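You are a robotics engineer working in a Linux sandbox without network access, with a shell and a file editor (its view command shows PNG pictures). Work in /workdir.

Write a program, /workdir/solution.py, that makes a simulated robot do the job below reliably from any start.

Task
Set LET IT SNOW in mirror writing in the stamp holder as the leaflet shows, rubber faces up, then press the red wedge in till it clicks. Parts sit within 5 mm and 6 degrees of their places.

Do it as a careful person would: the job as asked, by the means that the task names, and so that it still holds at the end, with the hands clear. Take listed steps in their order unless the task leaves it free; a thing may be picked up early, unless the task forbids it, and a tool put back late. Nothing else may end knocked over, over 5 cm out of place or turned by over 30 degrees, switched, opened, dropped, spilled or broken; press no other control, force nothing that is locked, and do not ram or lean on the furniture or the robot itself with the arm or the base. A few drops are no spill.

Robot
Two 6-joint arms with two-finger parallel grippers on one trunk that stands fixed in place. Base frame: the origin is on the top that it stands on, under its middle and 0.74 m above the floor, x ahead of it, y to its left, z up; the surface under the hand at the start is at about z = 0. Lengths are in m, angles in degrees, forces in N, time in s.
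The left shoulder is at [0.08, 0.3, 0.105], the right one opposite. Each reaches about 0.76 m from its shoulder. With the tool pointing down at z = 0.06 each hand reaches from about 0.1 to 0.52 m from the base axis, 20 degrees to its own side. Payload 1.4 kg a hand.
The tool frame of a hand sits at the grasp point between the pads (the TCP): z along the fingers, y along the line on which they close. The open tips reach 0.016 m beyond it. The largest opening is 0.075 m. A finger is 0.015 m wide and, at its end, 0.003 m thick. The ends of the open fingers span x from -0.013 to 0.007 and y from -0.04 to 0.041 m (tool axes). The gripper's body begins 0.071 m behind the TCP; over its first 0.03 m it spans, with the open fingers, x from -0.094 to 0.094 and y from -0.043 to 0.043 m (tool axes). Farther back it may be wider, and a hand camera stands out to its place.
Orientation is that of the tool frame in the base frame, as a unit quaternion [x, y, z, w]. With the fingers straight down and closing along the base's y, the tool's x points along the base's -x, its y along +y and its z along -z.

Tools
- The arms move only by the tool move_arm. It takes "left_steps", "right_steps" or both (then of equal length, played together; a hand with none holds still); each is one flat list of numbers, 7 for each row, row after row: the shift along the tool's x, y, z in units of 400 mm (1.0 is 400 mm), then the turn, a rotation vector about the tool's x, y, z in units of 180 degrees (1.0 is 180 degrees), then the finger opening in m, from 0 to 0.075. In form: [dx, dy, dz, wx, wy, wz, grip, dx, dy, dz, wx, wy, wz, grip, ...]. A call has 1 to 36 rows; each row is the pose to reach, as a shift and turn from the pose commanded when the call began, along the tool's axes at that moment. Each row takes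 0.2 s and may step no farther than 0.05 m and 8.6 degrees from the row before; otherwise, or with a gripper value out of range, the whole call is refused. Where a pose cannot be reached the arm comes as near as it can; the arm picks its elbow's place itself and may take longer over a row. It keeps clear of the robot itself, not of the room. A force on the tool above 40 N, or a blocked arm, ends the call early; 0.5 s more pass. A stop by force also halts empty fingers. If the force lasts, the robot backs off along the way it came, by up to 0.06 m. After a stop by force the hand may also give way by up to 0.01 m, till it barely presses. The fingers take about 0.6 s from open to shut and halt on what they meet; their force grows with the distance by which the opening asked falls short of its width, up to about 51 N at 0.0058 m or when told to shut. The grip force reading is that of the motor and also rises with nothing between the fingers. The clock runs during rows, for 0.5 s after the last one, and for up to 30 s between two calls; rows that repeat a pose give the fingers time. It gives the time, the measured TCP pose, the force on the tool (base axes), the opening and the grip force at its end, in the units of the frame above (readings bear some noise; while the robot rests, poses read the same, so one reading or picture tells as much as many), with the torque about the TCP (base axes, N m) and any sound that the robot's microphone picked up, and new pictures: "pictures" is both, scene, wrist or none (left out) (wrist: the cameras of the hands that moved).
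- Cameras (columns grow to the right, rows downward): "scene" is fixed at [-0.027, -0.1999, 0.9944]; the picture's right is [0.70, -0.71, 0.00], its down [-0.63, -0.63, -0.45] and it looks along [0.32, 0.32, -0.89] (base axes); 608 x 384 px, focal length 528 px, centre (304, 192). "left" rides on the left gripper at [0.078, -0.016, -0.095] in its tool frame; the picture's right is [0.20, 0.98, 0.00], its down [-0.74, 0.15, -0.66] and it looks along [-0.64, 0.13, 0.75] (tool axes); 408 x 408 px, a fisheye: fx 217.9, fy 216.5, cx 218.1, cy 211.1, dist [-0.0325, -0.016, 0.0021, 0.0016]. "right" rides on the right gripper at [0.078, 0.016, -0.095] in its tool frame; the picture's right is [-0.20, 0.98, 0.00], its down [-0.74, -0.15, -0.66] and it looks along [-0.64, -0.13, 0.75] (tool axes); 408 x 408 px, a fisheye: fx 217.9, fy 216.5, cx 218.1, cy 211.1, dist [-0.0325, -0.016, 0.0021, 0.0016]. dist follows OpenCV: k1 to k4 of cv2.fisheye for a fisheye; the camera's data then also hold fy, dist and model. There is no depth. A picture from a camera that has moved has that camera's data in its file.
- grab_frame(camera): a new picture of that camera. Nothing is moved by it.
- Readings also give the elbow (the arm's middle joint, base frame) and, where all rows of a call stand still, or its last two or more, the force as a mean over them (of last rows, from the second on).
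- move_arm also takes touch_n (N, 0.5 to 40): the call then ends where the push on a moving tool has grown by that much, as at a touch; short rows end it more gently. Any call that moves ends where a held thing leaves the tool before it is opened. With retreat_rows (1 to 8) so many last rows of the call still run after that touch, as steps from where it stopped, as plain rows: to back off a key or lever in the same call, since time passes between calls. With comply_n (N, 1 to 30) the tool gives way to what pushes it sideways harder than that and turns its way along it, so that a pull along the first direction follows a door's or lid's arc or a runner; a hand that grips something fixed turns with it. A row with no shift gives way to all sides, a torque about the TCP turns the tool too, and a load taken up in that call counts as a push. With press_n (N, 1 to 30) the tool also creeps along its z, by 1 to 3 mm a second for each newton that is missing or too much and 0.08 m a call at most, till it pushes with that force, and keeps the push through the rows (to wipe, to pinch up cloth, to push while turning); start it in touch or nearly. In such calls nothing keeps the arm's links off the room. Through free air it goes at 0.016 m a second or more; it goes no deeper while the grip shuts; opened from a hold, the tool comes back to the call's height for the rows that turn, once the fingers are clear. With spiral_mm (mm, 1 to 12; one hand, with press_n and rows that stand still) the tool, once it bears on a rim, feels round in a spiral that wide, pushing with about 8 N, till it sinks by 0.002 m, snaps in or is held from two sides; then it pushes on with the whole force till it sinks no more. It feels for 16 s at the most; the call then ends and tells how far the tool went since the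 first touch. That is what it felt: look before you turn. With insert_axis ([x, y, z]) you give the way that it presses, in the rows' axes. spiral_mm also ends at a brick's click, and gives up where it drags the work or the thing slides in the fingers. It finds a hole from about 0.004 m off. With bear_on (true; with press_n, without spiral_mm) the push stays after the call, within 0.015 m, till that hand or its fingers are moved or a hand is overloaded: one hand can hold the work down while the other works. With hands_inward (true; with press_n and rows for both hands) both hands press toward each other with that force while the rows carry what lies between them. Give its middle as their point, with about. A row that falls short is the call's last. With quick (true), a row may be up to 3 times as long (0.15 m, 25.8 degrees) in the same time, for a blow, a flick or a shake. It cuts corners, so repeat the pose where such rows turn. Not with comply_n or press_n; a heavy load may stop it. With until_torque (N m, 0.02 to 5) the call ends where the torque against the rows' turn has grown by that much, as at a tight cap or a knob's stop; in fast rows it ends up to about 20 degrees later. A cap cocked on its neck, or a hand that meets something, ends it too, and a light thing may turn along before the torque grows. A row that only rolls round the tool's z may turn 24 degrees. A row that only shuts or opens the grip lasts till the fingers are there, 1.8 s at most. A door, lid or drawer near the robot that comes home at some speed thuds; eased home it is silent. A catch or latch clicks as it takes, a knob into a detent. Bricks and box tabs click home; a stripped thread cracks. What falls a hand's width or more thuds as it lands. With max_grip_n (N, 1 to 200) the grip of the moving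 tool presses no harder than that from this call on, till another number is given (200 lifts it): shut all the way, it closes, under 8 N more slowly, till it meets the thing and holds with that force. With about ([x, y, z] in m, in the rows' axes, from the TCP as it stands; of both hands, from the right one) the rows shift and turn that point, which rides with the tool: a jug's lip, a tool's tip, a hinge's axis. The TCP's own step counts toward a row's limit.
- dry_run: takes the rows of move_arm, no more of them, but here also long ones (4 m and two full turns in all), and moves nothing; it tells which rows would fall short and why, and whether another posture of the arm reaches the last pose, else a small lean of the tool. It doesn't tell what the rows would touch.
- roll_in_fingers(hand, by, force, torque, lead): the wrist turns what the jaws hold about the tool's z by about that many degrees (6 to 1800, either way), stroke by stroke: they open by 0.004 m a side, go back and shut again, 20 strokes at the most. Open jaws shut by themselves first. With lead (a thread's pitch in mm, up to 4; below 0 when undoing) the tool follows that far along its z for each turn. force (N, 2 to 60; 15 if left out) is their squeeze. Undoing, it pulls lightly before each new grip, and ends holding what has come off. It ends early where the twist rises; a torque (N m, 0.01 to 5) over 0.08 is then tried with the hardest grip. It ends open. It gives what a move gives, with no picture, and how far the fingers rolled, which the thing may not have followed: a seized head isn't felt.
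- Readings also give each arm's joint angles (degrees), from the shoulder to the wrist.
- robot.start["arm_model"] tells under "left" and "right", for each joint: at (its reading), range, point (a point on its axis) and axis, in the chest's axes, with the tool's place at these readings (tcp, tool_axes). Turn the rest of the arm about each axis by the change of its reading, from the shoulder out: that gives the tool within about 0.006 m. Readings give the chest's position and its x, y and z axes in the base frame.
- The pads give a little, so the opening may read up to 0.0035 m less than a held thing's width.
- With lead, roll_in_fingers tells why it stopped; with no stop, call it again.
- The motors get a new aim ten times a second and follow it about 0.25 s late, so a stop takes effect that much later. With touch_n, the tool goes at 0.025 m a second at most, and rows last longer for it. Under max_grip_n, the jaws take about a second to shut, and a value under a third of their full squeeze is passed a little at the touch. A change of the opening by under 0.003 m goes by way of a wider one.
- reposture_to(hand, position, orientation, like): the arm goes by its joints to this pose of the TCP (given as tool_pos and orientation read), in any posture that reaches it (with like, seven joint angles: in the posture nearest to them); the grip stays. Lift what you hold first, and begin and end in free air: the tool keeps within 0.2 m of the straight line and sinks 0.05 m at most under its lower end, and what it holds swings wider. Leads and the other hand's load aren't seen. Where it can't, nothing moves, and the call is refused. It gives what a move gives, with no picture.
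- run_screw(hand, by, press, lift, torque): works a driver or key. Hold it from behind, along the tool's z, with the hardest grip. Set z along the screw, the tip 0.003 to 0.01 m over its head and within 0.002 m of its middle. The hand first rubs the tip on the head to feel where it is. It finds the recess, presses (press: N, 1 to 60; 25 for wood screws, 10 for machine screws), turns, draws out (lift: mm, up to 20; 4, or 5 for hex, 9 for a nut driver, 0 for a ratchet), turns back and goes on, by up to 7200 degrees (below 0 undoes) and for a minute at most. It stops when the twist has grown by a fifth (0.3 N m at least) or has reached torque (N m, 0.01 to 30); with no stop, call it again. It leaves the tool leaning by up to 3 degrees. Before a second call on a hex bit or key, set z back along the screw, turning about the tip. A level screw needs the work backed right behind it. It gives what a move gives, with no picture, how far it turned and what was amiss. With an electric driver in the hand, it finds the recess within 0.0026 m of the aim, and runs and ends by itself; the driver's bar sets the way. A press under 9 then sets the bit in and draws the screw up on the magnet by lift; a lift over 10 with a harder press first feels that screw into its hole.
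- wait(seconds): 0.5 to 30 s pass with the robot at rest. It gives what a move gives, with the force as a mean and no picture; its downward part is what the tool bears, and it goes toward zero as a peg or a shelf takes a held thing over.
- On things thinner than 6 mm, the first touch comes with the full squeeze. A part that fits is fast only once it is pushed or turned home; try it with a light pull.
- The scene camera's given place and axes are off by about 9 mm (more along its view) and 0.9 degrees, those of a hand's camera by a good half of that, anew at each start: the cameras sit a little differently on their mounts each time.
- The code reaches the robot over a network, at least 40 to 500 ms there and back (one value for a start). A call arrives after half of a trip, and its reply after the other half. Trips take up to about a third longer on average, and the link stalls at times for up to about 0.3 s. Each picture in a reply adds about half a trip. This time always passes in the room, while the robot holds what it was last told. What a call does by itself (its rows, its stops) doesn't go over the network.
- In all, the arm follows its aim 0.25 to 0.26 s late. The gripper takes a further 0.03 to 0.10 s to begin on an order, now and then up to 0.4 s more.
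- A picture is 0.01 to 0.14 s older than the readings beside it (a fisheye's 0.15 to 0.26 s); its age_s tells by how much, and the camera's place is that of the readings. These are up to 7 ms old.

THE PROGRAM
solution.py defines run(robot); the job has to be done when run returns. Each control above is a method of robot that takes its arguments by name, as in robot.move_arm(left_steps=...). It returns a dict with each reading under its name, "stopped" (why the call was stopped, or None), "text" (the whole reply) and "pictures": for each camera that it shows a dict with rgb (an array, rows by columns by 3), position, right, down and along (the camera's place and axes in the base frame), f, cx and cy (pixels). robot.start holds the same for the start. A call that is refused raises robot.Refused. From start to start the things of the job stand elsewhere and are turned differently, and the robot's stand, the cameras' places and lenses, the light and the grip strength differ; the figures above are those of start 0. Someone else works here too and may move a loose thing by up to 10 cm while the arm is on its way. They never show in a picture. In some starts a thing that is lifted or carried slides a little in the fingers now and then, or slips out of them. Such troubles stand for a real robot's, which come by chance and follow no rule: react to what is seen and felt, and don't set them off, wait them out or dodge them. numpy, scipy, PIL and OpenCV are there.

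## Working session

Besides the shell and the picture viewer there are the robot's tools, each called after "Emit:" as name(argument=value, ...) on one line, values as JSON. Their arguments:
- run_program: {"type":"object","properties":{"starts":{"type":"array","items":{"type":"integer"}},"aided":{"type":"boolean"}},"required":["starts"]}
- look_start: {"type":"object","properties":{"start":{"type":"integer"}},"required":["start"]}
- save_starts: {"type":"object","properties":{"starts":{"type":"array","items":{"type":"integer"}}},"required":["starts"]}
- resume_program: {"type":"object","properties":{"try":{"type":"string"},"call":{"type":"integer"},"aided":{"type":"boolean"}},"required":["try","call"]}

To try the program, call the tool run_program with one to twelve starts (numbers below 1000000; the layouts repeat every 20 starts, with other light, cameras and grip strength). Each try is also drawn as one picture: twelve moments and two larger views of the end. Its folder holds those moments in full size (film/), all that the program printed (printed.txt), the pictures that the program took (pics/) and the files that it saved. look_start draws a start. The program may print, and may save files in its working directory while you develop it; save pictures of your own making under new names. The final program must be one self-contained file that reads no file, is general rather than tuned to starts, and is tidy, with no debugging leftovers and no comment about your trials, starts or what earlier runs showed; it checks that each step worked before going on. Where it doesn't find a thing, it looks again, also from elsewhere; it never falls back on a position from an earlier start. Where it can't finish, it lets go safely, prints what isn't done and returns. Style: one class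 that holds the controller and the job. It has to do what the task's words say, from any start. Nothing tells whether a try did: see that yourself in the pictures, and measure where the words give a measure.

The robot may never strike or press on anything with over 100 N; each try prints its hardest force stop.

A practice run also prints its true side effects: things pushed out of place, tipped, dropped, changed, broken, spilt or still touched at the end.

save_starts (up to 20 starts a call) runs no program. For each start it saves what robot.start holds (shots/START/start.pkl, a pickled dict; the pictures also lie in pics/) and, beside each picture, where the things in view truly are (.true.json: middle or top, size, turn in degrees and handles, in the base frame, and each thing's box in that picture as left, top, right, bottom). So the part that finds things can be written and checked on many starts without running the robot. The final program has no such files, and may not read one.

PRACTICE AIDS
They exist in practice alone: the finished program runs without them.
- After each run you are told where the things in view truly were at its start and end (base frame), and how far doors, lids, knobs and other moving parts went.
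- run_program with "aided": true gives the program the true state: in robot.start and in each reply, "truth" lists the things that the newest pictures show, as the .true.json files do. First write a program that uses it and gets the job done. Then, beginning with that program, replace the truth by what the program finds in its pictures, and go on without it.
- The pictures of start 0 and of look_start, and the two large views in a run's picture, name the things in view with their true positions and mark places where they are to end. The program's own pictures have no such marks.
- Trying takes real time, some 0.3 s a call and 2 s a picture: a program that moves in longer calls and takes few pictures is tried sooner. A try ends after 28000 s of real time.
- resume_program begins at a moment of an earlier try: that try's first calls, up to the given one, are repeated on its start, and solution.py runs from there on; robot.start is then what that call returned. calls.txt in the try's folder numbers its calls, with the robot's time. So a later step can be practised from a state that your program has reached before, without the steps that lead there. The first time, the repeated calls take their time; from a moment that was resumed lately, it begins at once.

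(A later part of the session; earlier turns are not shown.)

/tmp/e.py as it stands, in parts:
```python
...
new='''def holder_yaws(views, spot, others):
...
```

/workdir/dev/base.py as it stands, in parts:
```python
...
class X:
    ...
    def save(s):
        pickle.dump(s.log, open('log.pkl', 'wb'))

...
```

Emit:
run_program(starts=[8120,8242,8365,8486,8510,8631,8753,8875,8997,9019])

```text
start 8120: the program ran to its end; ended at 675 s after 310 calls; force stops 0; side effects: none; picture: runs/048_start8120/film.png
truly, at the start (base frame, m): stamp holder middle [0.161, 0.08, 0.019], turned 105.0 degrees; letter w stamp middle [0.402, 0.404, 0.024], turned 139.0 degrees; letter o stamp middle [0.243, 0.35, 0.024], turned 114.0 degrees; letter n stamp middle [0.453, -0.127, 0.024], turned 84.0 degrees; letter s stamp middle [0.428, 0.187, 0.024], turned 48.0 degrees; snowflake stamp middle [0.433, 0.136, 0.024], turned 119.0 degrees; letter t stamp middle [0.365, -0.109, 0.024], turned -121.0 degrees; letter i stamp middle [0.461, -0.065, 0.024], turned -53.0 degrees; snowflake stamp middle [0.338, 0.392, 0.024], turned -103.0 degrees; letter t stamp middle [0.3, -0.001, 0.024], turned -124.0 degrees; letter e stamp middle [0.274, 0.068, 0.024], turned 100.0 degrees; letter l stamp middle [0.291, 0.286, 0.024], turned -57.0 degrees; locking wedge middle [0.331, 0.065, 0.025], turned 146.0 degrees; letter h stamp middle [0.407, 0.352, 0.024], turned -89.0 degrees; letter a stamp middle [0.341, 0.14, 0.024], turned -89.0 degrees; blue project board middle [0.316, 0.14, 0.009], turned -89.0 degrees
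truly, at the end (base frame, m): stamp holder middle [0.161, 0.08, 0.019], turned 105.0 degrees; letter w stamp middle [0.186, -0.026, 0.038], turned 105.0 degrees; letter o stamp middle [0.181, -0.007, 0.037], turned 105.0 degrees; letter n stamp middle [0.176, 0.013, 0.037], turned 105.0 degrees; letter s stamp middle [0.171, 0.032, 0.036], turned -75.0 degrees; snowflake stamp middle [0.166, 0.051, 0.035], turned 105.0 degrees; letter t stamp middle [0.146, 0.129, 0.032], turned 105.0 degrees; letter i stamp middle [0.156, 0.09, 0.034], turned -75.0 degrees; snowflake stamp middle [0.151, 0.109, 0.033], turned 105.0 degrees; letter t stamp middle [0.161, 0.071, 0.035], turned 105.0 degrees; letter e stamp middle [0.141, 0.148, 0.032], turned 105.0 degrees; letter l stamp middle [0.136, 0.168, 0.031], turned 105.0 degrees; locking wedge middle [0.131, 0.188, 0.031], turned -76.0 degrees; letter h stamp middle [0.407, 0.351, 0.024], turned -89.0 degrees; letter a stamp middle [0.341, 0.14, 0.024], turned -89.0 degrees; blue project board middle [0.316, 0.14, 0.009], turned -89.0 degrees
Done: the line is set and the wedge has clicked.

start 8242: the program ran to its end; ended at 2 s after 5 calls; force stops 0; side effects: none; picture: runs/048_start8242/film.png
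truly, at the start (base frame, m): stamp holder middle [0.31, 0.02, 0.021], turned -90.0 degrees; letter w stamp middle [0.437, -0.081, 0.024], turned -109.0 degrees; letter o stamp middle [0.484, -0.168, 0.024], turned -144.0 degrees; letter n stamp middle [0.44, -0.025, 0.024], turned -95.0 degrees; snowflake stamp middle [0.347, 0.21, 0.024], turned 99.0 degrees; letter t stamp middle [0.451, 0.148, 0.024], turned -32.0 degrees; letter i stamp middle [0.342, -0.289, 0.024], turned 22.0 degrees; snowflake stamp middle [0.509, 0.129, 0.024], turned -108.0 degrees; letter t stamp middle [0.46, -0.225, 0.024], turned 14.0 degrees; letter e stamp middle [0.33, 0.276, 0.024], turned 91.0 degrees; letter l stamp middle [0.493, -0.269, 0.024], turned 124.0 degrees; locking wedge middle [0.269, -0.238, 0.025], turned -86.0 degrees; letter h stamp middle [0.465, 0.23, 0.024], turned -90.0 degrees; letter a stamp middle [0.395, 0.02, 0.024], turned -90.0 degrees; blue project board middle [0.37, 0.02, 0.009], turned -90.0 degrees; greeting stamp leaflet middle [0.637, 0.02, 0.133], turned -90.0 degrees
truly, at the end (base frame, m): stamp holder middle [0.31, 0.02, 0.021], turned -90.0 degrees; letter w stamp middle [0.437, -0.081, 0.024], turned -109.0 degrees; letter o stamp middle [0.484, -0.168, 0.024], turned -144.0 degrees; letter n stamp middle [0.44, -0.025, 0.024], turned -95.0 degrees; snowflake stamp middle [0.347, 0.21, 0.024], turned 99.0 degrees; letter t stamp middle [0.451, 0.148, 0.024], turned -32.0 degrees; letter i stamp middle [0.342, -0.289, 0.024], turned 22.0 degrees; snowflake stamp middle [0.509, 0.129, 0.024], turned -108.0 degrees; letter t stamp middle [0.46, -0.225, 0.024], turned 14.0 degrees; letter e stamp middle [0.33, 0.276, 0.024], turned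 91.0 degrees; letter l stamp middle [0.493, -0.269, 0.024], turned 124.0 degrees; locking wedge middle [0.269, -0.238, 0.025], turned -86.0 degrees; letter h stamp middle [0.465, 0.23, 0.024], turned -90.0 degrees; letter a stamp middle [0.395, 0.02, 0.024], turned -90.0 degrees; blue project board middle [0.37, 0.02, 0.009], turned -90.0 degrees; greeting stamp leaflet middle [0.637, 0.02, 0.133], turned -90.0 degrees
Not done. Not seen in place: W, O, N, S, *, T, I, *, T, E, L, wedge - wedge locked: False

start 8365: the program ran to its end; ended at 872 s after 338 calls; force stops 0; side effects: none; picture: runs/048_start8365/film.png
truly, at the start (base frame, m): stamp holder middle [0.31, 0.12, 0.021], turned -90.0 degrees; letter w stamp middle [0.329, 0.404, 0.024], turned -143.0 degrees; letter o stamp middle [0.511, -0.084, 0.024], turned 31.0 degrees; letter n stamp middle [0.414, -0.171, 0.024], turned 109.0 degrees; letter s stamp middle [0.412, 0.224, 0.024], turned -73.0 degrees; snowflake stamp middle [0.328, 0.349, 0.024], turned -46.0 degrees; letter t stamp middle [0.201, 0.014, 0.015], turned -132.0 degrees; letter i stamp middle [0.31, -0.152, 0.024], turned 9.0 degrees; snowflake stamp middle [0.491, 0.148, 0.024], turned 175.0 degrees; letter t stamp middle [0.482, 0.026, 0.024], turned -148.0 degrees; letter e stamp middle [0.256, 0.03, 0.024], turned -15.0 degrees; letter l stamp middle [0.504, 0.213, 0.024], turned -26.0 degrees; locking wedge middle [0.481, 0.071, 0.025], turned 140.0 degrees; letter h stamp middle [0.465, 0.33, 0.024], turned -90.0 degrees; letter a stamp middle [0.395, 0.12, 0.024], turned -90.0 degrees; blue project board middle [0.37, 0.12, 0.009], turned -90.0 degrees
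truly, at the end (base frame, m): stamp holder middle [0.31, 0.12, 0.021], turned -90.0 degrees; letter w stamp middle [0.31, 0.23, 0.036], turned -90.0 degrees; letter o stamp middle [0.31, 0.21, 0.036], turned -90.0 degrees; letter n stamp middle [0.31, 0.19, 0.036], turned -90.0 degrees; letter s stamp middle [0.31, 0.17, 0.036], turned -90.0 degrees; snowflake stamp middle [0.31, 0.15, 0.036], turned -90.0 degrees; letter t stamp middle [0.31, 0.13, 0.036], turned -90.0 degrees; letter i stamp middle [0.31, 0.11, 0.036], turned 90.0 degrees; snowflake stamp middle [0.31, 0.09, 0.036], turned 90.0 degrees; letter t stamp middle [0.31, 0.07, 0.036], turned -90.0 degrees; letter e stamp middle [0.31, 0.05, 0.036], turned -90.0 degrees; letter l stamp middle [0.31, 0.03, 0.036], turned -90.0 degrees; locking wedge middle [0.31, 0.008, 0.037], turned 92.0 degrees; letter h stamp middle [0.465, 0.33, 0.024], turned -90.0 degrees; blue project board middle [0.37, 0.12, 0.009], turned -90.0 degrees; letter a stamp middle [0.395, 0.12, 0.024], turned -90.0 degrees
Done: the line is set and the wedge has clicked.

start 8486: the program ran to its end; ended at 688 s after 332 calls; force stops 0; side effects: none; picture: runs/048_start8486/film.png
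truly, at the start (base frame, m): stamp holder middle [0.213, 0.039, 0.021], turned -72.0 degrees; letter w stamp middle [0.384, -0.005, 0.024], turned -40.0 degrees; letter o stamp middle [0.36, 0.272, 0.024], turned 103.0 degrees; letter n stamp middle [0.402, 0.175, 0.024], turned 161.0 degrees; letter s stamp middle [0.213, -0.154, 0.024], turned -22.0 degrees; snowflake stamp middle [0.43, 0.28, 0.024], turned -14.0 degrees; letter t stamp middle [0.4, -0.115, 0.024], turned -169.0 degrees; letter i stamp middle [0.162, -0.188, 0.024], turned 7.0 degrees; snowflake stamp middle [0.453, 0.031, 0.024], turned 123.0 degrees; letter t stamp middle [0.324, -0.229, 0.024], turned -47.0 degrees; letter e stamp middle [0.435, 0.136, 0.024], turned -89.0 degrees; letter l stamp middle [0.426, -0.183, 0.024], turned -72.0 degrees; locking wedge middle [0.312, -0.127, 0.025], turned -113.0 degrees; letter h stamp middle [0.415, 0.235, 0.024], turned -92.0 degrees; letter a stamp middle [0.339, 0.027, 0.024], turned -92.0 degrees; blue project board middle [0.314, 0.028, 0.009], turned -92.0 degrees
truly, at the end (base frame, m): stamp holder middle [0.213, 0.039, 0.021], turned -72.0 degrees; letter w stamp middle [0.179, 0.143, 0.036], turned -72.0 degrees; letter o stamp middle [0.185, 0.124, 0.036], turned 108.0 degrees; letter n stamp middle [0.191, 0.105, 0.036], turned 108.0 degrees; letter s stamp middle [0.198, 0.086, 0.036], turned -72.0 degrees; snowflake stamp middle [0.222, 0.01, 0.036], turned -72.0 degrees; letter t stamp middle [0.21, 0.048, 0.036], turned -72.0 degrees; letter i stamp middle [0.216, 0.029, 0.036], turned 108.0 degrees; snowflake stamp middle [0.203, 0.067, 0.036], turned 108.0 degrees; letter t stamp middle [0.229, -0.009, 0.036], turned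 -72.0 degrees; letter e stamp middle [0.235, -0.028, 0.036], turned -72.0 degrees; letter l stamp middle [0.242, -0.047, 0.036], turned -72.0 degrees; locking wedge middle [0.248, -0.067, 0.037], turned 107.0 degrees; letter h stamp middle [0.415, 0.235, 0.024], turned -92.0 degrees
Done: the line is set and the wedge has clicked.

start 8510: the program ran to its end; ended at 820 s after 345 calls; force stops 0; side effects: none; picture: runs/048_start8510/film.png
truly, at the start (base frame, m): stamp holder middle [0.21, 0.02, 0.021], turned -90.0 degrees; letter w stamp middle [0.416, -0.255, 0.024], turned 41.0 degrees; letter o stamp middle [0.365, 0.063, 0.024], turned -47.0 degrees; letter n stamp middle [0.253, -0.247, 0.024], turned -17.0 degrees; letter s stamp middle [0.341, 0.021, 0.024], turned 74.0 degrees; snowflake stamp middle [0.364, 0.269, 0.024], turned 13.0 degrees; letter t stamp middle [0.402, 0.137, 0.024], turned 10.0 degrees; letter i stamp middle [0.125, -0.079, 0.024], turned -121.0 degrees; snowflake stamp middle [0.327, 0.294, 0.024], turned 87.0 degrees; letter t stamp middle [0.278, -0.066, 0.024], turned 66.0 degrees; letter e stamp middle [0.319, -0.099, 0.024], turned 82.0 degrees; letter l stamp middle [0.136, -0.157, 0.024], turned 122.0 degrees; locking wedge middle [0.126, 0.037, 0.025], turned 123.0 degrees; letter h stamp middle [0.365, 0.23, 0.024], turned -90.0 degrees; greeting stamp leaflet middle [0.537, 0.02, 0.133], turned -90.0 degrees; letter a stamp middle [0.295, 0.02, 0.024], turned -90.0 degrees
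truly, at the end (base frame, m): stamp holder middle [0.21, 0.02, 0.021], turned -90.0 degrees; letter w stamp middle [0.21, 0.13, 0.036], turned -90.0 degrees; letter o stamp middle [0.21, 0.11, 0.036], turned -90.0 degrees; letter n stamp middle [0.21, 0.09, 0.036], turned 90.0 degrees; letter s stamp middle [0.21, 0.07, 0.036], turned 90.0 degrees; snowflake stamp middle [0.21, -0.01, 0.036], turned -90.0 degrees; letter t stamp middle [0.21, -0.03, 0.036], turned -90.0 degrees; letter i stamp middle [0.21, 0.01, 0.036], turned -90.0 degrees; snowflake stamp middle [0.21, 0.05, 0.036], turned -90.0 degrees; letter t stamp middle [0.21, 0.03, 0.036], turned -90.0 degrees; letter e stamp middle [0.21, -0.05, 0.036], turned -90.0 degrees; letter l stamp middle [0.21, -0.07, 0.036], turned -90.0 degrees; locking wedge middle [0.21, -0.092, 0.037], turned 90.0 degrees; letter h stamp middle [0.365, 0.23, 0.024], turned -90.0 degrees; letter a stamp middle [0.295, 0.02, 0.024], turned -90.0 degrees; blue project board middle [0.27, 0.02, 0.009], turned -90.0 degrees
Done: the line is set and the wedge has clicked.

start 8631: the program ran to its end; ended at 977 s after 373 calls; force stops 0; side effects: none; picture: runs/048_start8631/film.png
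truly, at the start (base frame, m): stamp holder middle [0.314, 0.025, 0.021], turned 86.0 degrees; letter w stamp middle [0.485, -0.041, 0.024], turned 177.0 degrees; letter o stamp middle [0.388, 0.254, 0.024], turned -38.0 degrees; letter n stamp middle [0.462, -0.176, 0.024], turned 108.0 degrees; letter s stamp middle [0.346, -0.224, 0.024], turned -177.0 degrees; snowflake stamp middle [0.325, 0.312, 0.024], turned 103.0 degrees; letter t stamp middle [0.228, 0.082, 0.024], turned -73.0 degrees; letter i stamp middle [0.203, -0.24, 0.015], turned -45.0 degrees; snowflake stamp middle [0.247, 0.022, 0.024], turned -101.0 degrees; letter t stamp middle [0.452, 0.078, 0.024], turned -32.0 degrees; letter e stamp middle [0.436, -0.039, 0.024], turned -176.0 degrees; letter l stamp middle [0.286, -0.164, 0.024], turned 26.0 degrees; locking wedge middle [0.417, -0.18, 0.025], turned 5.0 degrees; letter h stamp middle [0.465, 0.28, 0.024], turned -90.0 degrees; letter a stamp middle [0.395, 0.07, 0.024], turned -90.0 degrees; blue project board middle [0.37, 0.07, 0.009], turned -90.0 degrees
truly, at the end (base frame, m): stamp holder middle [0.314, 0.025, 0.021], turned 86.0 degrees; letter w stamp middle [0.307, -0.085, 0.036], turned 86.0 degrees; letter o stamp middle [0.309, -0.065, 0.036], turned -94.0 degrees; letter n stamp middle [0.309, -0.045, 0.036], turned 86.0 degrees; letter s stamp middle [0.311, -0.025, 0.036], turned -94.0 degrees; snowflake stamp middle [0.316, 0.055, 0.036], turned 86.0 degrees; letter t stamp middle [0.314, 0.015, 0.036], turned 86.0 degrees; letter i stamp middle [0.315, 0.035, 0.036], turned 86.0 degrees; snowflake stamp middle [0.312, -0.005, 0.036], turned -94.0 degrees; letter t stamp middle [0.318, 0.075, 0.036], turned 86.0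 degrees; letter e stamp middle [0.319, 0.095, 0.036], turned 86.0 degrees; letter l stamp middle [0.32, 0.115, 0.036], turned 86.0 degrees; locking wedge middle [0.321, 0.136, 0.037], turned 85.0 degrees; letter h stamp middle [0.465, 0.28, 0.024], turned -90.0 degrees; blue project board middle [0.37, 0.07, 0.009], turned -90.0 degrees; letter a stamp middle [0.395, 0.07, 0.024], turned -90.0 degrees
Done: the line is set and the wedge has clicked.

start 8753: the program ran to its end; ended at 697 s after 322 calls; force stops 0; side effects: none; picture: runs/048_start8753/film.png
truly, at the start (base frame, m): stamp holder middle [0.276, 0.105, 0.021], turned -95.0 degrees; letter w stamp middle [0.433, -0.1, 0.024], turned 134.0 degrees; letter o stamp middle [0.455, 0.037, 0.024], turned -35.0 degrees; letter n stamp middle [0.359, 0.197, 0.024], turned 163.0 degrees; letter s stamp middle [0.207, -0.138, 0.024], turned -94.0 degrees; snowflake stamp middle [0.393, 0.255, 0.024], turned 14.0 degrees; letter t stamp middle [0.285, 0.359, 0.024], turned 166.0 degrees; letter i stamp middle [0.437, 0.165, 0.024], turned -151.0 degrees; snowflake stamp middle [0.258, 0.308, 0.024], turned 29.0 degrees; letter t stamp middle [0.42, 0.106, 0.024], turned 69.0 degrees; letter e stamp middle [0.259, -0.059, 0.024], turned -51.0 degrees; letter l stamp middle [0.334, -0.155, 0.024], turned 145.0 degrees; locking wedge middle [0.432, -0.164, 0.025], turned 110.0 degrees; letter h stamp middle [0.415, 0.33, 0.024], turned -90.0 degrees; letter a stamp middle [0.345, 0.12, 0.024], turned -90.0 degrees; blue project board middle [0.32, 0.12, 0.009], turned -90.0 degrees
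truly, at the end (base frame, m): stamp holder middle [0.276, 0.105, 0.021], turned -95.0 degrees; letter w stamp middle [0.285, 0.215, 0.036], turned -95.0 degrees; letter o stamp middle [0.283, 0.195, 0.036], turned -95.0 degrees; letter n stamp middle [0.282, 0.175, 0.036], turned 85.0 degrees; letter s stamp middle [0.28, 0.155, 0.036], turned -95.0 degrees; snowflake stamp middle [0.278, 0.135, 0.036], turned -95.0 degrees; letter t stamp middle [0.272, 0.055, 0.036], turned -95.0 degrees; letter i stamp middle [0.275, 0.095, 0.036], turned 85.0 degrees; snowflake stamp middle [0.274, 0.075, 0.036], turned -95.0 degrees; letter t stamp middle [0.277, 0.115, 0.036], turned -95.0 degrees; letter e stamp middle [0.27, 0.035, 0.036], turned -95.0 degrees; letter l stamp middle [0.269, 0.015, 0.036], turned -94.0 degrees; locking wedge middle [0.267, -0.006, 0.037], turned 85.0 degrees; letter h stamp middle [0.415, 0.33, 0.024], turned -90.0 degrees; letter a stamp middle [0.345, 0.12, 0.024], turned -90.0 degrees; blue project board middle [0.32, 0.12, 0.009], turned -90.0 degrees
Done: the line is set and the wedge has clicked.

start 8875: the program ran to its end; ended at 695 s after 345 calls; force stops 0; side effects: none; picture: runs/048_start8875/film.png
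truly, at the start (base frame, m): stamp holder middle [0.31, 0.22, 0.021], turned -90.0 degrees; letter w stamp middle [0.385, 0.157, 0.024], turned 146.0 degrees; letter o stamp middle [0.48, 0.388, 0.024], turned 42.0 degrees; letter n stamp middle [0.44, 0.054, 0.024], turned -22.0 degrees; letter s stamp middle [0.446, 0.222, 0.024], turned 36.0 degrees; snowflake stamp middle [0.375, 0.407, 0.024], turned -49.0 degrees; letter t stamp middle [0.354, 0.01, 0.024], turned -97.0 degrees; letter i stamp middle [0.25, 0.314, 0.024], turned -176.0 degrees; snowflake stamp middle [0.454, 0.297, 0.024], turned 104.0 degrees; letter t stamp middle [0.294, -0.039, 0.024], turned -51.0 degrees; letter e stamp middle [0.317, 0.484, 0.024], turned 13.0 degrees; letter l stamp middle [0.512, -0.078, 0.024], turned -110.0 degrees; locking wedge middle [0.231, -0.047, 0.025], turned -95.0 degrees; letter a stamp middle [0.395, 0.22, 0.024], turned -90.0 degrees; blue project board middle [0.37, 0.22, 0.009], turned -90.0 degrees; letter h stamp middle [0.465, 0.43, 0.024], turned -90.0 degrees
truly, at the end (base frame, m): stamp holder middle [0.31, 0.22, 0.021], turned -90.0 degrees; letter w stamp middle [0.31, 0.33, 0.036], turned -90.0 degrees; letter o stamp middle [0.31, 0.31, 0.036], turned -90.0 degrees; letter n stamp middle [0.31, 0.29, 0.036], turned -90.0 degrees; letter s stamp middle [0.31, 0.27, 0.036], turned -90.0 degrees; snowflake stamp middle [0.31, 0.19, 0.036], turned -90.0 degrees; letter t stamp middle [0.31, 0.23, 0.036], turned -90.0 degrees; letter i stamp middle [0.31, 0.21, 0.036], turned 90.0 degrees; snowflake stamp middle [0.31, 0.25, 0.036], turned -90.0 degrees; letter t stamp middle [0.31, 0.17, 0.036], turned -90.0 degrees; letter e stamp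 middle [0.31, 0.15, 0.036], turned -90.0 degrees; letter l stamp middle [0.31, 0.13, 0.036], turned -90.0 degrees; locking wedge middle [0.31, 0.108, 0.037], turned -90.0 degrees; letter h stamp middle [0.465, 0.43, 0.024], turned -90.0 degrees; blue project board middle [0.37, 0.22, 0.009], turned -90.0 degrees; letter a stamp middle [0.395, 0.22, 0.024], turned -90.0 degrees
Done: the line is set and the wedge has clicked.

start 8997: the program ran to its end; ended at 620 s after 298 calls; force stops 0; side effects: none; picture: runs/048_start8997/film.png
truly, at the start (base frame, m): stamp holder middle [0.26, 0.12, 0.021], turned -90.0 degrees; letter w stamp middle [0.44, 0.154, 0.024], turned -54.0 degrees; letter o stamp middle [0.329, 0.023, 0.024], turned 37.0 degrees; letter n stamp middle [0.34, -0.036, 0.024], turned -28.0 degrees; letter s stamp middle [0.443, 0.221, 0.024], turned 69.0 degrees; snowflake stamp middle [0.292, 0.338, 0.024], turned -172.0 degrees; letter t stamp middle [0.459, 0.356, 0.024], turned 78.0 degrees; letter i stamp middle [0.393, 0.159, 0.024], turned -30.0 degrees; snowflake stamp middle [0.184, 0.092, 0.024], turned 172.0 degrees; letter t stamp middle [0.171, 0.005, 0.024], turned 178.0 degrees; letter e stamp middle [0.443, 0.04, 0.024], turned 81.0 degrees; letter l stamp middle [0.304, -0.158, 0.024], turned -68.0 degrees; locking wedge middle [0.387, -0.01, 0.025], turned 14.0 degrees; letter h stamp middle [0.415, 0.33, 0.024], turned -90.0 degrees; letter a stamp middle [0.345, 0.12, 0.024], turned -90.0 degrees; blue project board middle [0.32, 0.12, 0.009], turned -90.0 degrees
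truly, at the end (base frame, m): stamp holder middle [0.26, 0.12, 0.021], turned -90.0 degrees; letter w stamp middle [0.26, 0.23, 0.036], turned -90.0 degrees; letter o stamp middle [0.26, 0.21, 0.036], turned 90.0 degrees; letter n stamp middle [0.26, 0.19, 0.036], turned -90.0 degrees; letter s stamp middle [0.26, 0.17, 0.036], turned 90.0 degrees; snowflake stamp middle [0.26, 0.09, 0.036], turned 90.0 degrees; letter t stamp middle [0.26, 0.07, 0.036], turned -90.0 degrees; letter i stamp middle [0.26, 0.11, 0.036], turned -90.0 degrees; snowflake stamp middle [0.26, 0.15, 0.036], turned 90.0 degrees; letter t stamp middle [0.26, 0.13, 0.036], turned -90.0 degrees; letter e stamp middle [0.26, 0.05, 0.036], turned -90.0 degrees; letter l stamp middle [0.26, 0.03, 0.036], turned -90.0 degrees; locking wedge middle [0.26, 0.008, 0.037], turned -90.0 degrees; letter h stamp middle [0.415, 0.33, 0.024], turned -90.0 degrees; letter a stamp middle [0.345, 0.12, 0.024], turned -90.0 degrees; blue project board middle [0.32, 0.12, 0.009], turned -90.0 degrees
Done: the line is set and the wedge has clicked.

start 9019: the program ran to its end; ended at 900 s after 437 calls; force stops 0; side effects: none; picture: runs/048_start9019/film.png
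truly, at the start (base frame, m): stamp holder middle [0.273, 0.165, 0.021], turned 103.0 degrees; letter w stamp middle [0.405, -0.167, 0.024], turned -167.0 degrees; letter o stamp middle [0.48, 0.335, 0.024], turned 98.0 degrees; letter n stamp middle [0.504, 0.271, 0.024], turned -2.0 degrees; letter s stamp middle [0.324, -0.015, 0.024], turned 1.0 degrees; snowflake stamp middle [0.325, 0.331, 0.024], turned -75.0 degrees; letter t stamp middle [0.463, 0.066, 0.024], turned 28.0 degrees; letter i stamp middle [0.467, 0.229, 0.024], turned 140.0 degrees; snowflake stamp middle [0.435, -0.107, 0.024], turned -10.0 degrees; letter t stamp middle [0.507, -0.223, 0.024], turned 167.0 degrees; letter e stamp middle [0.45, 0.176, 0.024], turned 101.0 degrees; letter l stamp middle [0.41, -0.234, 0.024], turned 53.0 degrees; locking wedge middle [0.332, -0.089, 0.025], turned -23.0 degrees; letter h stamp middle [0.465, 0.28, 0.024], turned -90.0 degrees; letter a stamp middle [0.395, 0.07, 0.024], turned -90.0 degrees; blue project board middle [0.37, 0.07, 0.009], turned -90.0 degrees
truly, at the end (base frame, m): stamp holder middle [0.273, 0.165, 0.021], turned 103.0 degrees; letter w stamp middle [0.297, 0.058, 0.036], turned 103.0 degrees; letter o stamp middle [0.292, 0.077, 0.036], turned 103.0 degrees; letter n stamp middle [0.288, 0.097, 0.036], turned -78.0 degrees; letter s stamp middle [0.284, 0.116, 0.036], turned 102.0 degrees; snowflake stamp middle [0.279, 0.136, 0.036], turned -78.0 degrees; letter t stamp middle [0.275, 0.155, 0.036], turned 102.0 degrees; letter i stamp middle [0.271, 0.175, 0.036], turned 102.0 degrees; snowflake stamp middle [0.266, 0.194, 0.036], turned 102.0 degrees; letter t stamp middle [0.262, 0.214, 0.036], turned 102.0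 degrees; letter e stamp middle [0.258, 0.233, 0.036], turned 103.0 degrees; letter l stamp middle [0.254, 0.253, 0.036], turned 102.0 degrees; locking wedge middle [0.249, 0.274, 0.037], turned 102.0 degrees; letter h stamp middle [0.465, 0.28, 0.024], turned -90.0 degrees; blue project board middle [0.37, 0.07, 0.009], turned -90.0 degrees; letter a stamp middle [0.395, 0.07, 0.024], turned -90.0 degrees
Done: the line is set and the wedge has clicked.
```

```bash
cd /workdir/dev; ls ../runs/048_start8242/pics; sed -n '/^def find_board/,/^def /p' p4_board.py; sed -n '1,/^def find_board/p' p4_board.py | head -50; grep -n -A6 "^def is_blue\|^def is_red\|^def make_view" p[1-5]_*.py | cut -c1-170; ls ../shots | wc -l
```

```text
000_left.json
000_left.png
000_right.json
000_right.png
000_scene.json
000_scene.png
001_scene.json
001_scene.png
002_scene.json
002_scene.png
003_scene.json
003_scene.png
004_scene.json
004_scene.png
005_scene.json
005_scene.png
def find_board(view):
    """The pose of the board in the base frame, with its y away from the robot, or None."""
    points, votes = board_votes(view, view.T)
    bins = np.arange(-1.0, 1.0, 5 * MM)
    size = tuple(np.round(2 * BOARD_HALF / (5 * MM)).astype(int)[::-1])
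    best = (300, None)
    for yaw in np.arange(-130.0, -50.0):
        local = points @ turn("z", yaw)
        tally = np.histogram2d(local[:, 0], local[:, 1], (bins, bins), weights=votes)[0]
        tally = cv2.GaussianBlur(cv2.boxFilter(tally, -1, size, normalize=False), (0, 0), 1.5)
        if tally.max() > best[0]:
            middle = bins[list(np.unravel_index(tally.argmax(), tally.shape))]
            best = (tally.max(), pose(turn("z", yaw), turn("z", yaw) @ np.r_[middle, 0]))
    return best[1]


def grid_marks(view):

# ---------------------------------------------------------------- the board, whose middle is the origin of all poses

BOARD_HALF = np.array([310.0, 150.0]) * MM
BOARD_TOP = 9 * MM
GRID = 10 * MM


def beyond_board(points):
    return (np.abs(points[..., :2]) - BOARD_HALF).max(-1)


def ground(points):
    return np.where(beyond_board(points) < 5 * MM, BOARD_TOP, 0.0)


def board_votes(view, T):
    """Points in the plane of the board, each with its vote for or against being on the board."""
    directions = rays(view, view.pixels[::3, ::3])
    points = on_plane(T, directions, BOARD_TOP)
    colour = view.image[::3, ::3]
    votes = is_blue(colour) * 3.0 - is_wood(colour)
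    keep = (view.usable[::3, ::3] > 0) & (directions @ T[2, :3] < -0.4) & (votes != 0)
    return points[keep], votes[keep]


def find_board(view):
p3_vis.py:4:def make_view(picture):
p3_vis.py-5-    """A picture with its camera, prepared for edge search."""
p3_vis.py-6-    image = cv2.GaussianBlur(picture["rgb"].astype(np.float32), (0, 0), 0.7)
p3_vis.py-7-    gx, gy = cv2.Sobel(image, -1, 1, 0) / 8, cv2.Sobel(image, -1, 0, 1) / 8
p3_vis.py-8-    level = cv2.GaussianBlur(image.mean(2), (0, 0), 4) + 40
p3_vis.py-9-    tensor = np.dstack([(gx * gx).sum(2), (gx * gy).sum(2), (gy * gy).sum(2)]) / level[..., None] ** 2
p3_vis.py-10-    tensor[cv2.erode(is_blue(image).astype(np.uint8), np.ones((5, 5))) > 0] = 0
--
p3_vis.py:61:def is_blue(rgb):
p3_vis.py-62-    r, g, b = np.moveaxis(rgb, -1, 0)
p3_vis.py-63-    return (b > 1.3 * r + 6) & (g > 1.12 * r + 2) & (b > g)
p3_vis.py-64-
p3_vis.py-65-
p3_vis.py:66:def is_red(rgb):
p3_vis.py-67-    r, g, b = np.moveaxis(rgb, -1, 0)
p3_vis.py-68-    return (r > 1.3 * g + 8) & (g - b < 0.35 * (r - g))
p3_vis.py-69-
p3_vis.py-70-
p3_vis.py-71-def is_wood(rgb, warmth=1.17):
p3_vis.py-72-    r, g, b = np.moveaxis(rgb, -1, 0)
21
```

View /workdir/runs/048_start8242/film/00_0s.png

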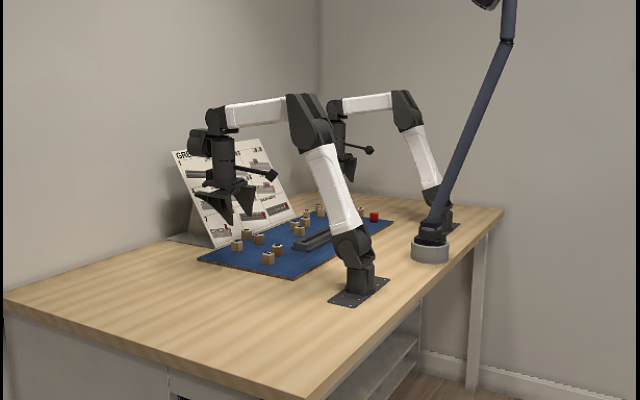

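View /workdir/runs/048_start8242/pics/000_scene.png

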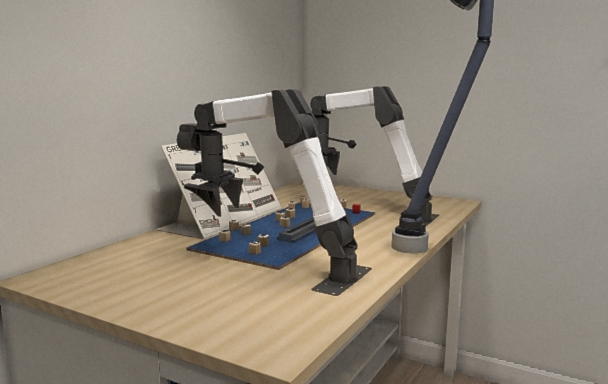

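```bash
cd /workdir; cat runs/048_start8242/pics/000_scene.json | tr -d ' \n' | cut -c1-500; echo; python3 -c "
from PIL import Image
a=[Image.open(f'runs/048_start8242/pics/000_{s}.png') for s in ('left','right')]
im=Image.new('RGB',(816,408)); im.paste(a[0],(0,0)); im.paste(a[1],(408,0)); im.save('/tmp/w.png')"; sed -n '/^def grid_marks/,$p' dev/p4_board.py; sed -n 10,22p dev/p3_vis.py; sed -n 71,75p dev/p3_vis.py
```

```text
{"position":[-0.4391,1.3559,0.4648],"right":[-0.8681,-0.4964,0.0],"down":[-0.1051,0.1837,-0.9773],"along":[0.4851,-0.8484,-0.2116],"f":527.5,"cx":304.0,"cy":192.0,"age_s":0.04}

def grid_marks(view):
    """Pixels on the bright lines of the board, with each line's normal and strength."""
    blue = cv2.morphologyEx(is_blue(view.image).astype(np.uint8), cv2.MORPH_CLOSE, np.ones((3, 3)))
    grey = cv2.GaussianBlur(np.log(view.rgb[..., :2].astype(np.float32).sum(2) + 20), (0, 0), 1.0)
    gy, gx = np.gradient(grey)
    xx, xy, yy = [cv2.Sobel(grey, -1, 2 - n, n) / 4 for n in range(3)]
    angle = 0.5 * np.arctan2(-2 * xy, yy - xx)
    nx, ny = np.cos(angle), np.sin(angle)
    across = xx * nx * nx + 2 * xy * nx * ny + yy * ny * ny
    crest = -(gx * nx + gy * ny) / np.minimum(across, -1e-6)
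    strength = -across - np.abs(xx + yy - across)
    found = (cv2.erode(blue & view.usable, np.ones((7, 7))) > 0) & (np.abs(crest) < 0.6) & (strength > 0.002)
    best = np.argsort(-strength[found])[:3500]
    normals = np.c_[nx[found], ny[found]][best]
    return view.pixels[found][best] + normals * crest[found][best, None], normals, strength[found][best]


def locate_on_grid(view, doubt):
    """The camera's pose from the board's grid, or None; view.T is right to about doubt."""
    T = view.T
    pixels, normals, strength = grid_marks(view)
    if len(pixels) < 400:
        return None
    directions = rays(view, pixels)
    points = on_plane(T, directions, BOARD_TOP)
    along, across = [np.abs(on_plane(T, rays(view, pixels + step), BOARD_TOP) - points)[:, :2]
                     for step in (normals[:, ::-1] * (-1, 1), normals)]
    axes = np.eye(3)[along.argmin(1)]
    scale = (across * axes[:, :2]).sum(1) + 1e-6
    keep = (along.min(1) < 0.4 * along.max(1)) & (scale < 2.2 * MM)
    if keep.sum() < 300:
        return None
    directions, points, axes, scale, strength = [v[keep] for v in (directions, points, axes, scale, strength)]
    trust = np.minimum(strength / np.median(strength), 2.5)

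    phase = trust * np.exp(2j * np.pi * (points * axes).sum(1) / GRID - (scale / (1.5 * MM)) ** 2)
    distance = np.linalg.norm(points[::len(points) // 150, None] - points, axis=2)
    agreement = np.exp(-0.5 * (distance / 0.014) ** 2) @ (phase[:, None] * axes[:, :2])
    seed = np.abs(agreement).min(1).argmax()
    T = shifted(T, np.r_[-np.angle(agreement[seed]) / (2 * np.pi) * GRID, 0])
    for radius, spread in zip(np.r_[np.geomspace(0.02, 0.2, 9), 1, 1, 1, 1], np.r_[2, [1.5] * 8, 1.2, 1, 0.8, 0.7]):
        points = on_plane(T, directions, BOARD_TOP)
        lever = points - T[:3, 3]
        pull = axes - UP * ((lever * axes).sum(1) / lever[:, 2])[:, None]
        rows = np.c_[pull, np.cross(lever, pull)] / scale[:, None]
        lines = (points * axes).sum(1) / GRID
        miss = (lines.round() - lines) * GRID / scale
        weight = trust * (distance[seed] < radius) / (1 + (miss / spread) ** 2) ** 2
        damping = np.diag(np.array([0.02, 0.02, 0.01, 0.05, 0.05, 0.05]) ** -2)
        T = nudge(T, np.linalg.solve(rows.T @ (rows * weight[:, None]) + damping, rows.T @ (weight * miss)))
    good = np.abs(miss) < 0.7
    if good.mean() < 0.68 or (good @ axes[:, :2]).min() < 100:
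        return None
    return shifted(T, grid_count(view, T, lines[good].round(), axes[good], (strength * scale)[good], doubt))


def grid_count(view, T, lines, axes, boldness, doubt):
    """The shift by whole squares that best suits the bold fifth lines, the board's rim and the expected place."""
    points, votes = board_votes(view, T)
    counts, shift = np.arange(-7, 8), np.zeros(3)
    for a in (0, 1):
        groups = [boldness[(axes[:, a] > 0) & ((lines + n) % 5 == 0)] for n in counts]
        bold = np.array([g.mean() if len(g) > 3 else np.median(boldness) for g in groups])
        strip = np.abs(points[:, 1 - a]) < BOARD_HALF[1 - a] - 2 * GRID
        fill = (np.abs(points[strip, a] + counts[:, None] * GRID) < BOARD_HALF[a]) @ votes[strip]
        surprise = ((T[a, 3] + counts * GRID - view.T[a, 3]) / doubt) ** 2 / 2
        shift[a] = GRID * counts[np.argmax(20 * np.log(bold) + fill / 25 - surprise)]
    return shift

    tensor[cv2.erode(is_blue(image).astype(np.uint8), np.ones((5, 5))) > 0] = 0
    axes = Rotation.from_matrix(np.array([picture["right"], picture["down"], picture["along"]]).T)
    view = Record(rgb=picture["rgb"], image=image, tensor=tensor, T=pose(axes.as_matrix(), picture["position"]),
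                  focal=np.array([picture["f"], picture.get("fy", picture["f"])]),
                  centre=np.array([picture["cx"], picture["cy"]]), dist=picture.get("dist"), fingers=[])
    view.pixels = lattice(*map(np.arange, image.shape[:2]))[..., ::-1].astype(float)
    flat = (view.pixels - view.centre) / view.focal
    in_lens = (np.linalg.norm(flat, axis=2) < 0.99) & (flat[..., 1] < 0.4)
    view.usable = cv2.erode((in_lens | (view.dist is None)).astype(np.uint8), None, borderValue=0)
    return view


def distortion(view, angle):
def is_wood(rgb, warmth=1.17):
    r, g, b = np.moveaxis(rgb, -1, 0)
    return (r > warmth * b + 3) & (g > 1.08 * b + 1) & (r < 1.55 * g)
```

View /tmp/w.png

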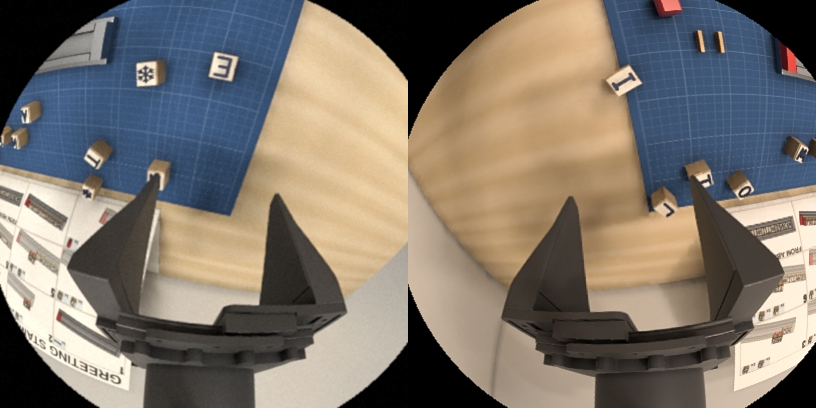

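Emit:
save_starts(starts=[8242,20001,20022,20043,20064,20085,20106,20127,20148,20169,20190,20211,20232,20253,20274,20295,20316,20337,20358,20379])

```text
shots/8242: start.pkl, pics/000_scene.true.json, pics/000_right.true.json, pics/000_left.true.json
shots/20001: start.pkl, pics/000_scene.true.json, pics/000_right.true.json, pics/000_left.true.json
shots/20022: start.pkl, pics/000_scene.true.json, pics/000_right.true.json, pics/000_left.true.json
shots/20043: start.pkl, pics/000_scene.true.json, pics/000_right.true.json, pics/000_left.true.json
shots/20064: start.pkl, pics/000_scene.true.json, pics/000_right.true.json, pics/000_left.true.json
shots/20085: start.pkl, pics/000_scene.true.json, pics/000_right.true.json, pics/000_left.true.json
shots/20106: start.pkl, pics/000_scene.true.json, pics/000_right.true.json, pics/000_left.true.json
shots/20127: start.pkl, pics/000_scene.true.json, pics/000_right.true.json, pics/000_left.true.json
shots/20148: start.pkl, pics/000_scene.true.json, pics/000_right.true.json, pics/000_left.true.json
shots/20169: start.pkl, pics/000_scene.true.json, pics/000_right.true.json, pics/000_left.true.json
shots/20190: start.pkl, pics/000_scene.true.json, pics/000_right.true.json, pics/000_left.true.json
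shots/20211: start.pkl, pics/000_scene.true.json, pics/000_right.true.json, pics/000_left.true.json
shots/20232: start.pkl, pics/000_scene.true.json, pics/000_right.true.json, pics/000_left.true.json
shots/20253: start.pkl, pics/000_scene.true.json, pics/000_right.true.json, pics/000_left.true.json
shots/20274: start.pkl, pics/000_scene.true.json, pics/000_right.true.json, pics/000_left.true.json
shots/20295: start.pkl, pics/000_scene.true.json, pics/000_right.true.json, pics/000_left.true.json
shots/20316: start.pkl, pics/000_scene.true.json, pics/000_right.true.json, pics/000_left.true.json
shots/20337: start.pkl, pics/000_scene.true.json, pics/000_right.true.json, pics/000_left.true.json
shots/20358: start.pkl, pics/000_scene.true.json, pics/000_right.true.json, pics/000_left.true.json
shots/20379: start.pkl, pics/000_scene.true.json, pics/000_right.true.json, pics/000_left.true.json
```

Emit:
save_starts(starts=[21000,21001,21002,21003,21004,21005,21006,21007,21008,21009,21010,21011,21012,21013,21014,21015,21016,21017,21018,21019])

```text
shots/21000: start.pkl, pics/000_scene.true.json, pics/000_right.true.json, pics/000_left.true.json
shots/21001: start.pkl, pics/000_scene.true.json, pics/000_right.true.json, pics/000_left.true.json
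shots/21002: start.pkl, pics/000_scene.true.json, pics/000_right.true.json, pics/000_left.true.json
shots/21003: start.pkl, pics/000_scene.true.json, pics/000_right.true.json, pics/000_left.true.json
shots/21004: start.pkl, pics/000_scene.true.json, pics/000_right.true.json, pics/000_left.true.json
shots/21005: start.pkl, pics/000_scene.true.json, pics/000_right.true.json, pics/000_left.true.json
shots/21006: start.pkl, pics/000_scene.true.json, pics/000_right.true.json, pics/000_left.true.json
shots/21007: start.pkl, pics/000_scene.true.json, pics/000_right.true.json, pics/000_left.true.json
shots/21008: start.pkl, pics/000_scene.true.json, pics/000_right.true.json, pics/000_left.true.json
shots/21009: start.pkl, pics/000_scene.true.json, pics/000_right.true.json, pics/000_left.true.json
shots/21010: start.pkl, pics/000_scene.true.json, pics/000_right.true.json, pics/000_left.true.json
shots/21011: start.pkl, pics/000_scene.true.json, pics/000_right.true.json, pics/000_left.true.json
shots/21012: start.pkl, pics/000_scene.true.json, pics/000_right.true.json, pics/000_left.true.json
shots/21013: start.pkl, pics/000_scene.true.json, pics/000_right.true.json, pics/000_left.true.json
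shots/21014: start.pkl, pics/000_scene.true.json, pics/000_right.true.json, pics/000_left.true.json
shots/21015: start.pkl, pics/000_scene.true.json, pics/000_right.true.json, pics/000_left.true.json
shots/21016: start.pkl, pics/000_scene.true.json, pics/000_right.true.json, pics/000_left.true.json
shots/21017: start.pkl, pics/000_scene.true.json, pics/000_right.true.json, pics/000_left.true.json
shots/21018: start.pkl, pics/000_scene.true.json, pics/000_right.true.json, pics/000_left.true.json
shots/21019: start.pkl, pics/000_scene.true.json, pics/000_right.true.json, pics/000_left.true.json
```

Emit:
save_starts(starts=[22000,22001,22002,22003,22004,22005,22006,22007,22008,22009,22010,22011,22012,22013,22014,22015,22016,22017,22018,22019])

```text
shots/22000: start.pkl, pics/000_scene.true.json, pics/000_right.true.json, pics/000_left.true.json
shots/22001: start.pkl, pics/000_scene.true.json, pics/000_right.true.json, pics/000_left.true.json
shots/22002: start.pkl, pics/000_scene.true.json, pics/000_right.true.json, pics/000_left.true.json
shots/22003: start.pkl, pics/000_scene.true.json, pics/000_right.true.json, pics/000_left.true.json
shots/22004: start.pkl, pics/000_scene.true.json, pics/000_right.true.json, pics/000_left.true.json
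shots/22005: start.pkl, pics/000_scene.true.json, pics/000_right.true.json, pics/000_left.true.json
shots/22006: start.pkl, pics/000_scene.true.json, pics/000_right.true.json, pics/000_left.true.json
shots/22007: start.pkl, pics/000_scene.true.json, pics/000_right.true.json, pics/000_left.true.json
shots/22008: start.pkl, pics/000_scene.true.json, pics/000_right.true.json, pics/000_left.true.json
shots/22009: start.pkl, pics/000_scene.true.json, pics/000_right.true.json, pics/000_left.true.json
shots/22010: start.pkl, pics/000_scene.true.json, pics/000_right.true.json, pics/000_left.true.json
shots/22011: start.pkl, pics/000_scene.true.json, pics/000_right.true.json, pics/000_left.true.json
shots/22012: start.pkl, pics/000_scene.true.json, pics/000_right.true.json, pics/000_left.true.json
shots/22013: start.pkl, pics/000_scene.true.json, pics/000_right.true.json, pics/000_left.true.json
shots/22014: start.pkl, pics/000_scene.true.json, pics/000_right.true.json, pics/000_left.true.json
shots/22015: start.pkl, pics/000_scene.true.json, pics/000_right.true.json, pics/000_left.true.json
shots/22016: start.pkl, pics/000_scene.true.json, pics/000_right.true.json, pics/000_left.true.json
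shots/22017: start.pkl, pics/000_scene.true.json, pics/000_right.true.json, pics/000_left.true.json
shots/22018: start.pkl, pics/000_scene.true.json, pics/000_right.true.json, pics/000_left.true.json
shots/22019: start.pkl, pics/000_scene.true.json, pics/000_right.true.json, pics/000_left.true.json
```

Emit:
save_starts(starts=[23000,23001,23002,23003,23004,23005,23006,23007,23008,23009,23010,23011,23012,23013,23014,23015,23016,23017,23018,23019])

```text
shots/23000: start.pkl, pics/000_scene.true.json, pics/000_right.true.json, pics/000_left.true.json
shots/23001: start.pkl, pics/000_scene.true.json, pics/000_right.true.json, pics/000_left.true.json
shots/23002: start.pkl, pics/000_scene.true.json, pics/000_right.true.json, pics/000_left.true.json
shots/23003: start.pkl, pics/000_scene.true.json, pics/000_right.true.json, pics/000_left.true.json
shots/23004: start.pkl, pics/000_scene.true.json, pics/000_right.true.json, pics/000_left.true.json
shots/23005: start.pkl, pics/000_scene.true.json, pics/000_right.true.json, pics/000_left.true.json
shots/23006: start.pkl, pics/000_scene.true.json, pics/000_right.true.json, pics/000_left.true.json
shots/23007: start.pkl, pics/000_scene.true.json, pics/000_right.true.json, pics/000_left.true.json
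shots/23008: start.pkl, pics/000_scene.true.json, pics/000_right.true.json, pics/000_left.true.json
shots/23009: start.pkl, pics/000_scene.true.json, pics/000_right.true.json, pics/000_left.true.json
shots/23010: start.pkl, pics/000_scene.true.json, pics/000_right.true.json, pics/000_left.true.json
shots/23011: start.pkl, pics/000_scene.true.json, pics/000_right.true.json, pics/000_left.true.json
shots/23012: start.pkl, pics/000_scene.true.json, pics/000_right.true.json, pics/000_left.true.json
shots/23013: start.pkl, pics/000_scene.true.json, pics/000_right.true.json, pics/000_left.true.json
shots/23014: start.pkl, pics/000_scene.true.json, pics/000_right.true.json, pics/000_left.true.json
shots/23015: start.pkl, pics/000_scene.true.json, pics/000_right.true.json, pics/000_left.true.json
shots/23016: start.pkl, pics/000_scene.true.json, pics/000_right.true.json, pics/000_left.true.json
shots/23017: start.pkl, pics/000_scene.true.json, pics/000_right.true.json, pics/000_left.true.json
shots/23018: start.pkl, pics/000_scene.true.json, pics/000_right.true.json, pics/000_left.true.json
shots/23019: start.pkl, pics/000_scene.true.json, pics/000_right.true.json, pics/000_left.true.json
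```

Emit:
save_starts(starts=[24000,24001,24002,24003,24004,24005,24006,24007,24008,24009,24010,24011,24012,24013,24014,24015,24016,24017,24018,24019])

```text
shots/24000: start.pkl, pics/000_scene.true.json, pics/000_right.true.json, pics/000_left.true.json
shots/24001: start.pkl, pics/000_scene.true.json, pics/000_right.true.json, pics/000_left.true.json
shots/24002: start.pkl, pics/000_scene.true.json, pics/000_right.true.json, pics/000_left.true.json
shots/24003: start.pkl, pics/000_scene.true.json, pics/000_right.true.json, pics/000_left.true.json
shots/24004: start.pkl, pics/000_scene.true.json, pics/000_right.true.json, pics/000_left.true.json
shots/24005: start.pkl, pics/000_scene.true.json, pics/000_right.true.json, pics/000_left.true.json
shots/24006: start.pkl, pics/000_scene.true.json, pics/000_right.true.json, pics/000_left.true.json
shots/24007: start.pkl, pics/000_scene.true.json, pics/000_right.true.json, pics/000_left.true.json
shots/24008: start.pkl, pics/000_scene.true.json, pics/000_right.true.json, pics/000_left.true.json
shots/24009: start.pkl, pics/000_scene.true.json, pics/000_right.true.json, pics/000_left.true.json
shots/24010: start.pkl, pics/000_scene.true.json, pics/000_right.true.json, pics/000_left.true.json
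shots/24011: start.pkl, pics/000_scene.true.json, pics/000_right.true.json, pics/000_left.true.json
shots/24012: start.pkl, pics/000_scene.true.json, pics/000_right.true.json, pics/000_left.true.json
shots/24013: start.pkl, pics/000_scene.true.json, pics/000_right.true.json, pics/000_left.true.json
shots/24014: start.pkl, pics/000_scene.true.json, pics/000_right.true.json, pics/000_left.true.json
shots/24015: start.pkl, pics/000_scene.true.json, pics/000_right.true.json, pics/000_left.true.json
shots/24016: start.pkl, pics/000_scene.true.json, pics/000_right.true.json, pics/000_left.true.json
shots/24017: start.pkl, pics/000_scene.true.json, pics/000_right.true.json, pics/000_left.true.json
shots/24018: start.pkl, pics/000_scene.true.json, pics/000_right.true.json, pics/000_left.true.json
shots/24019: start.pkl, pics/000_scene.true.json, pics/000_right.true.json, pics/000_left.true.json
```

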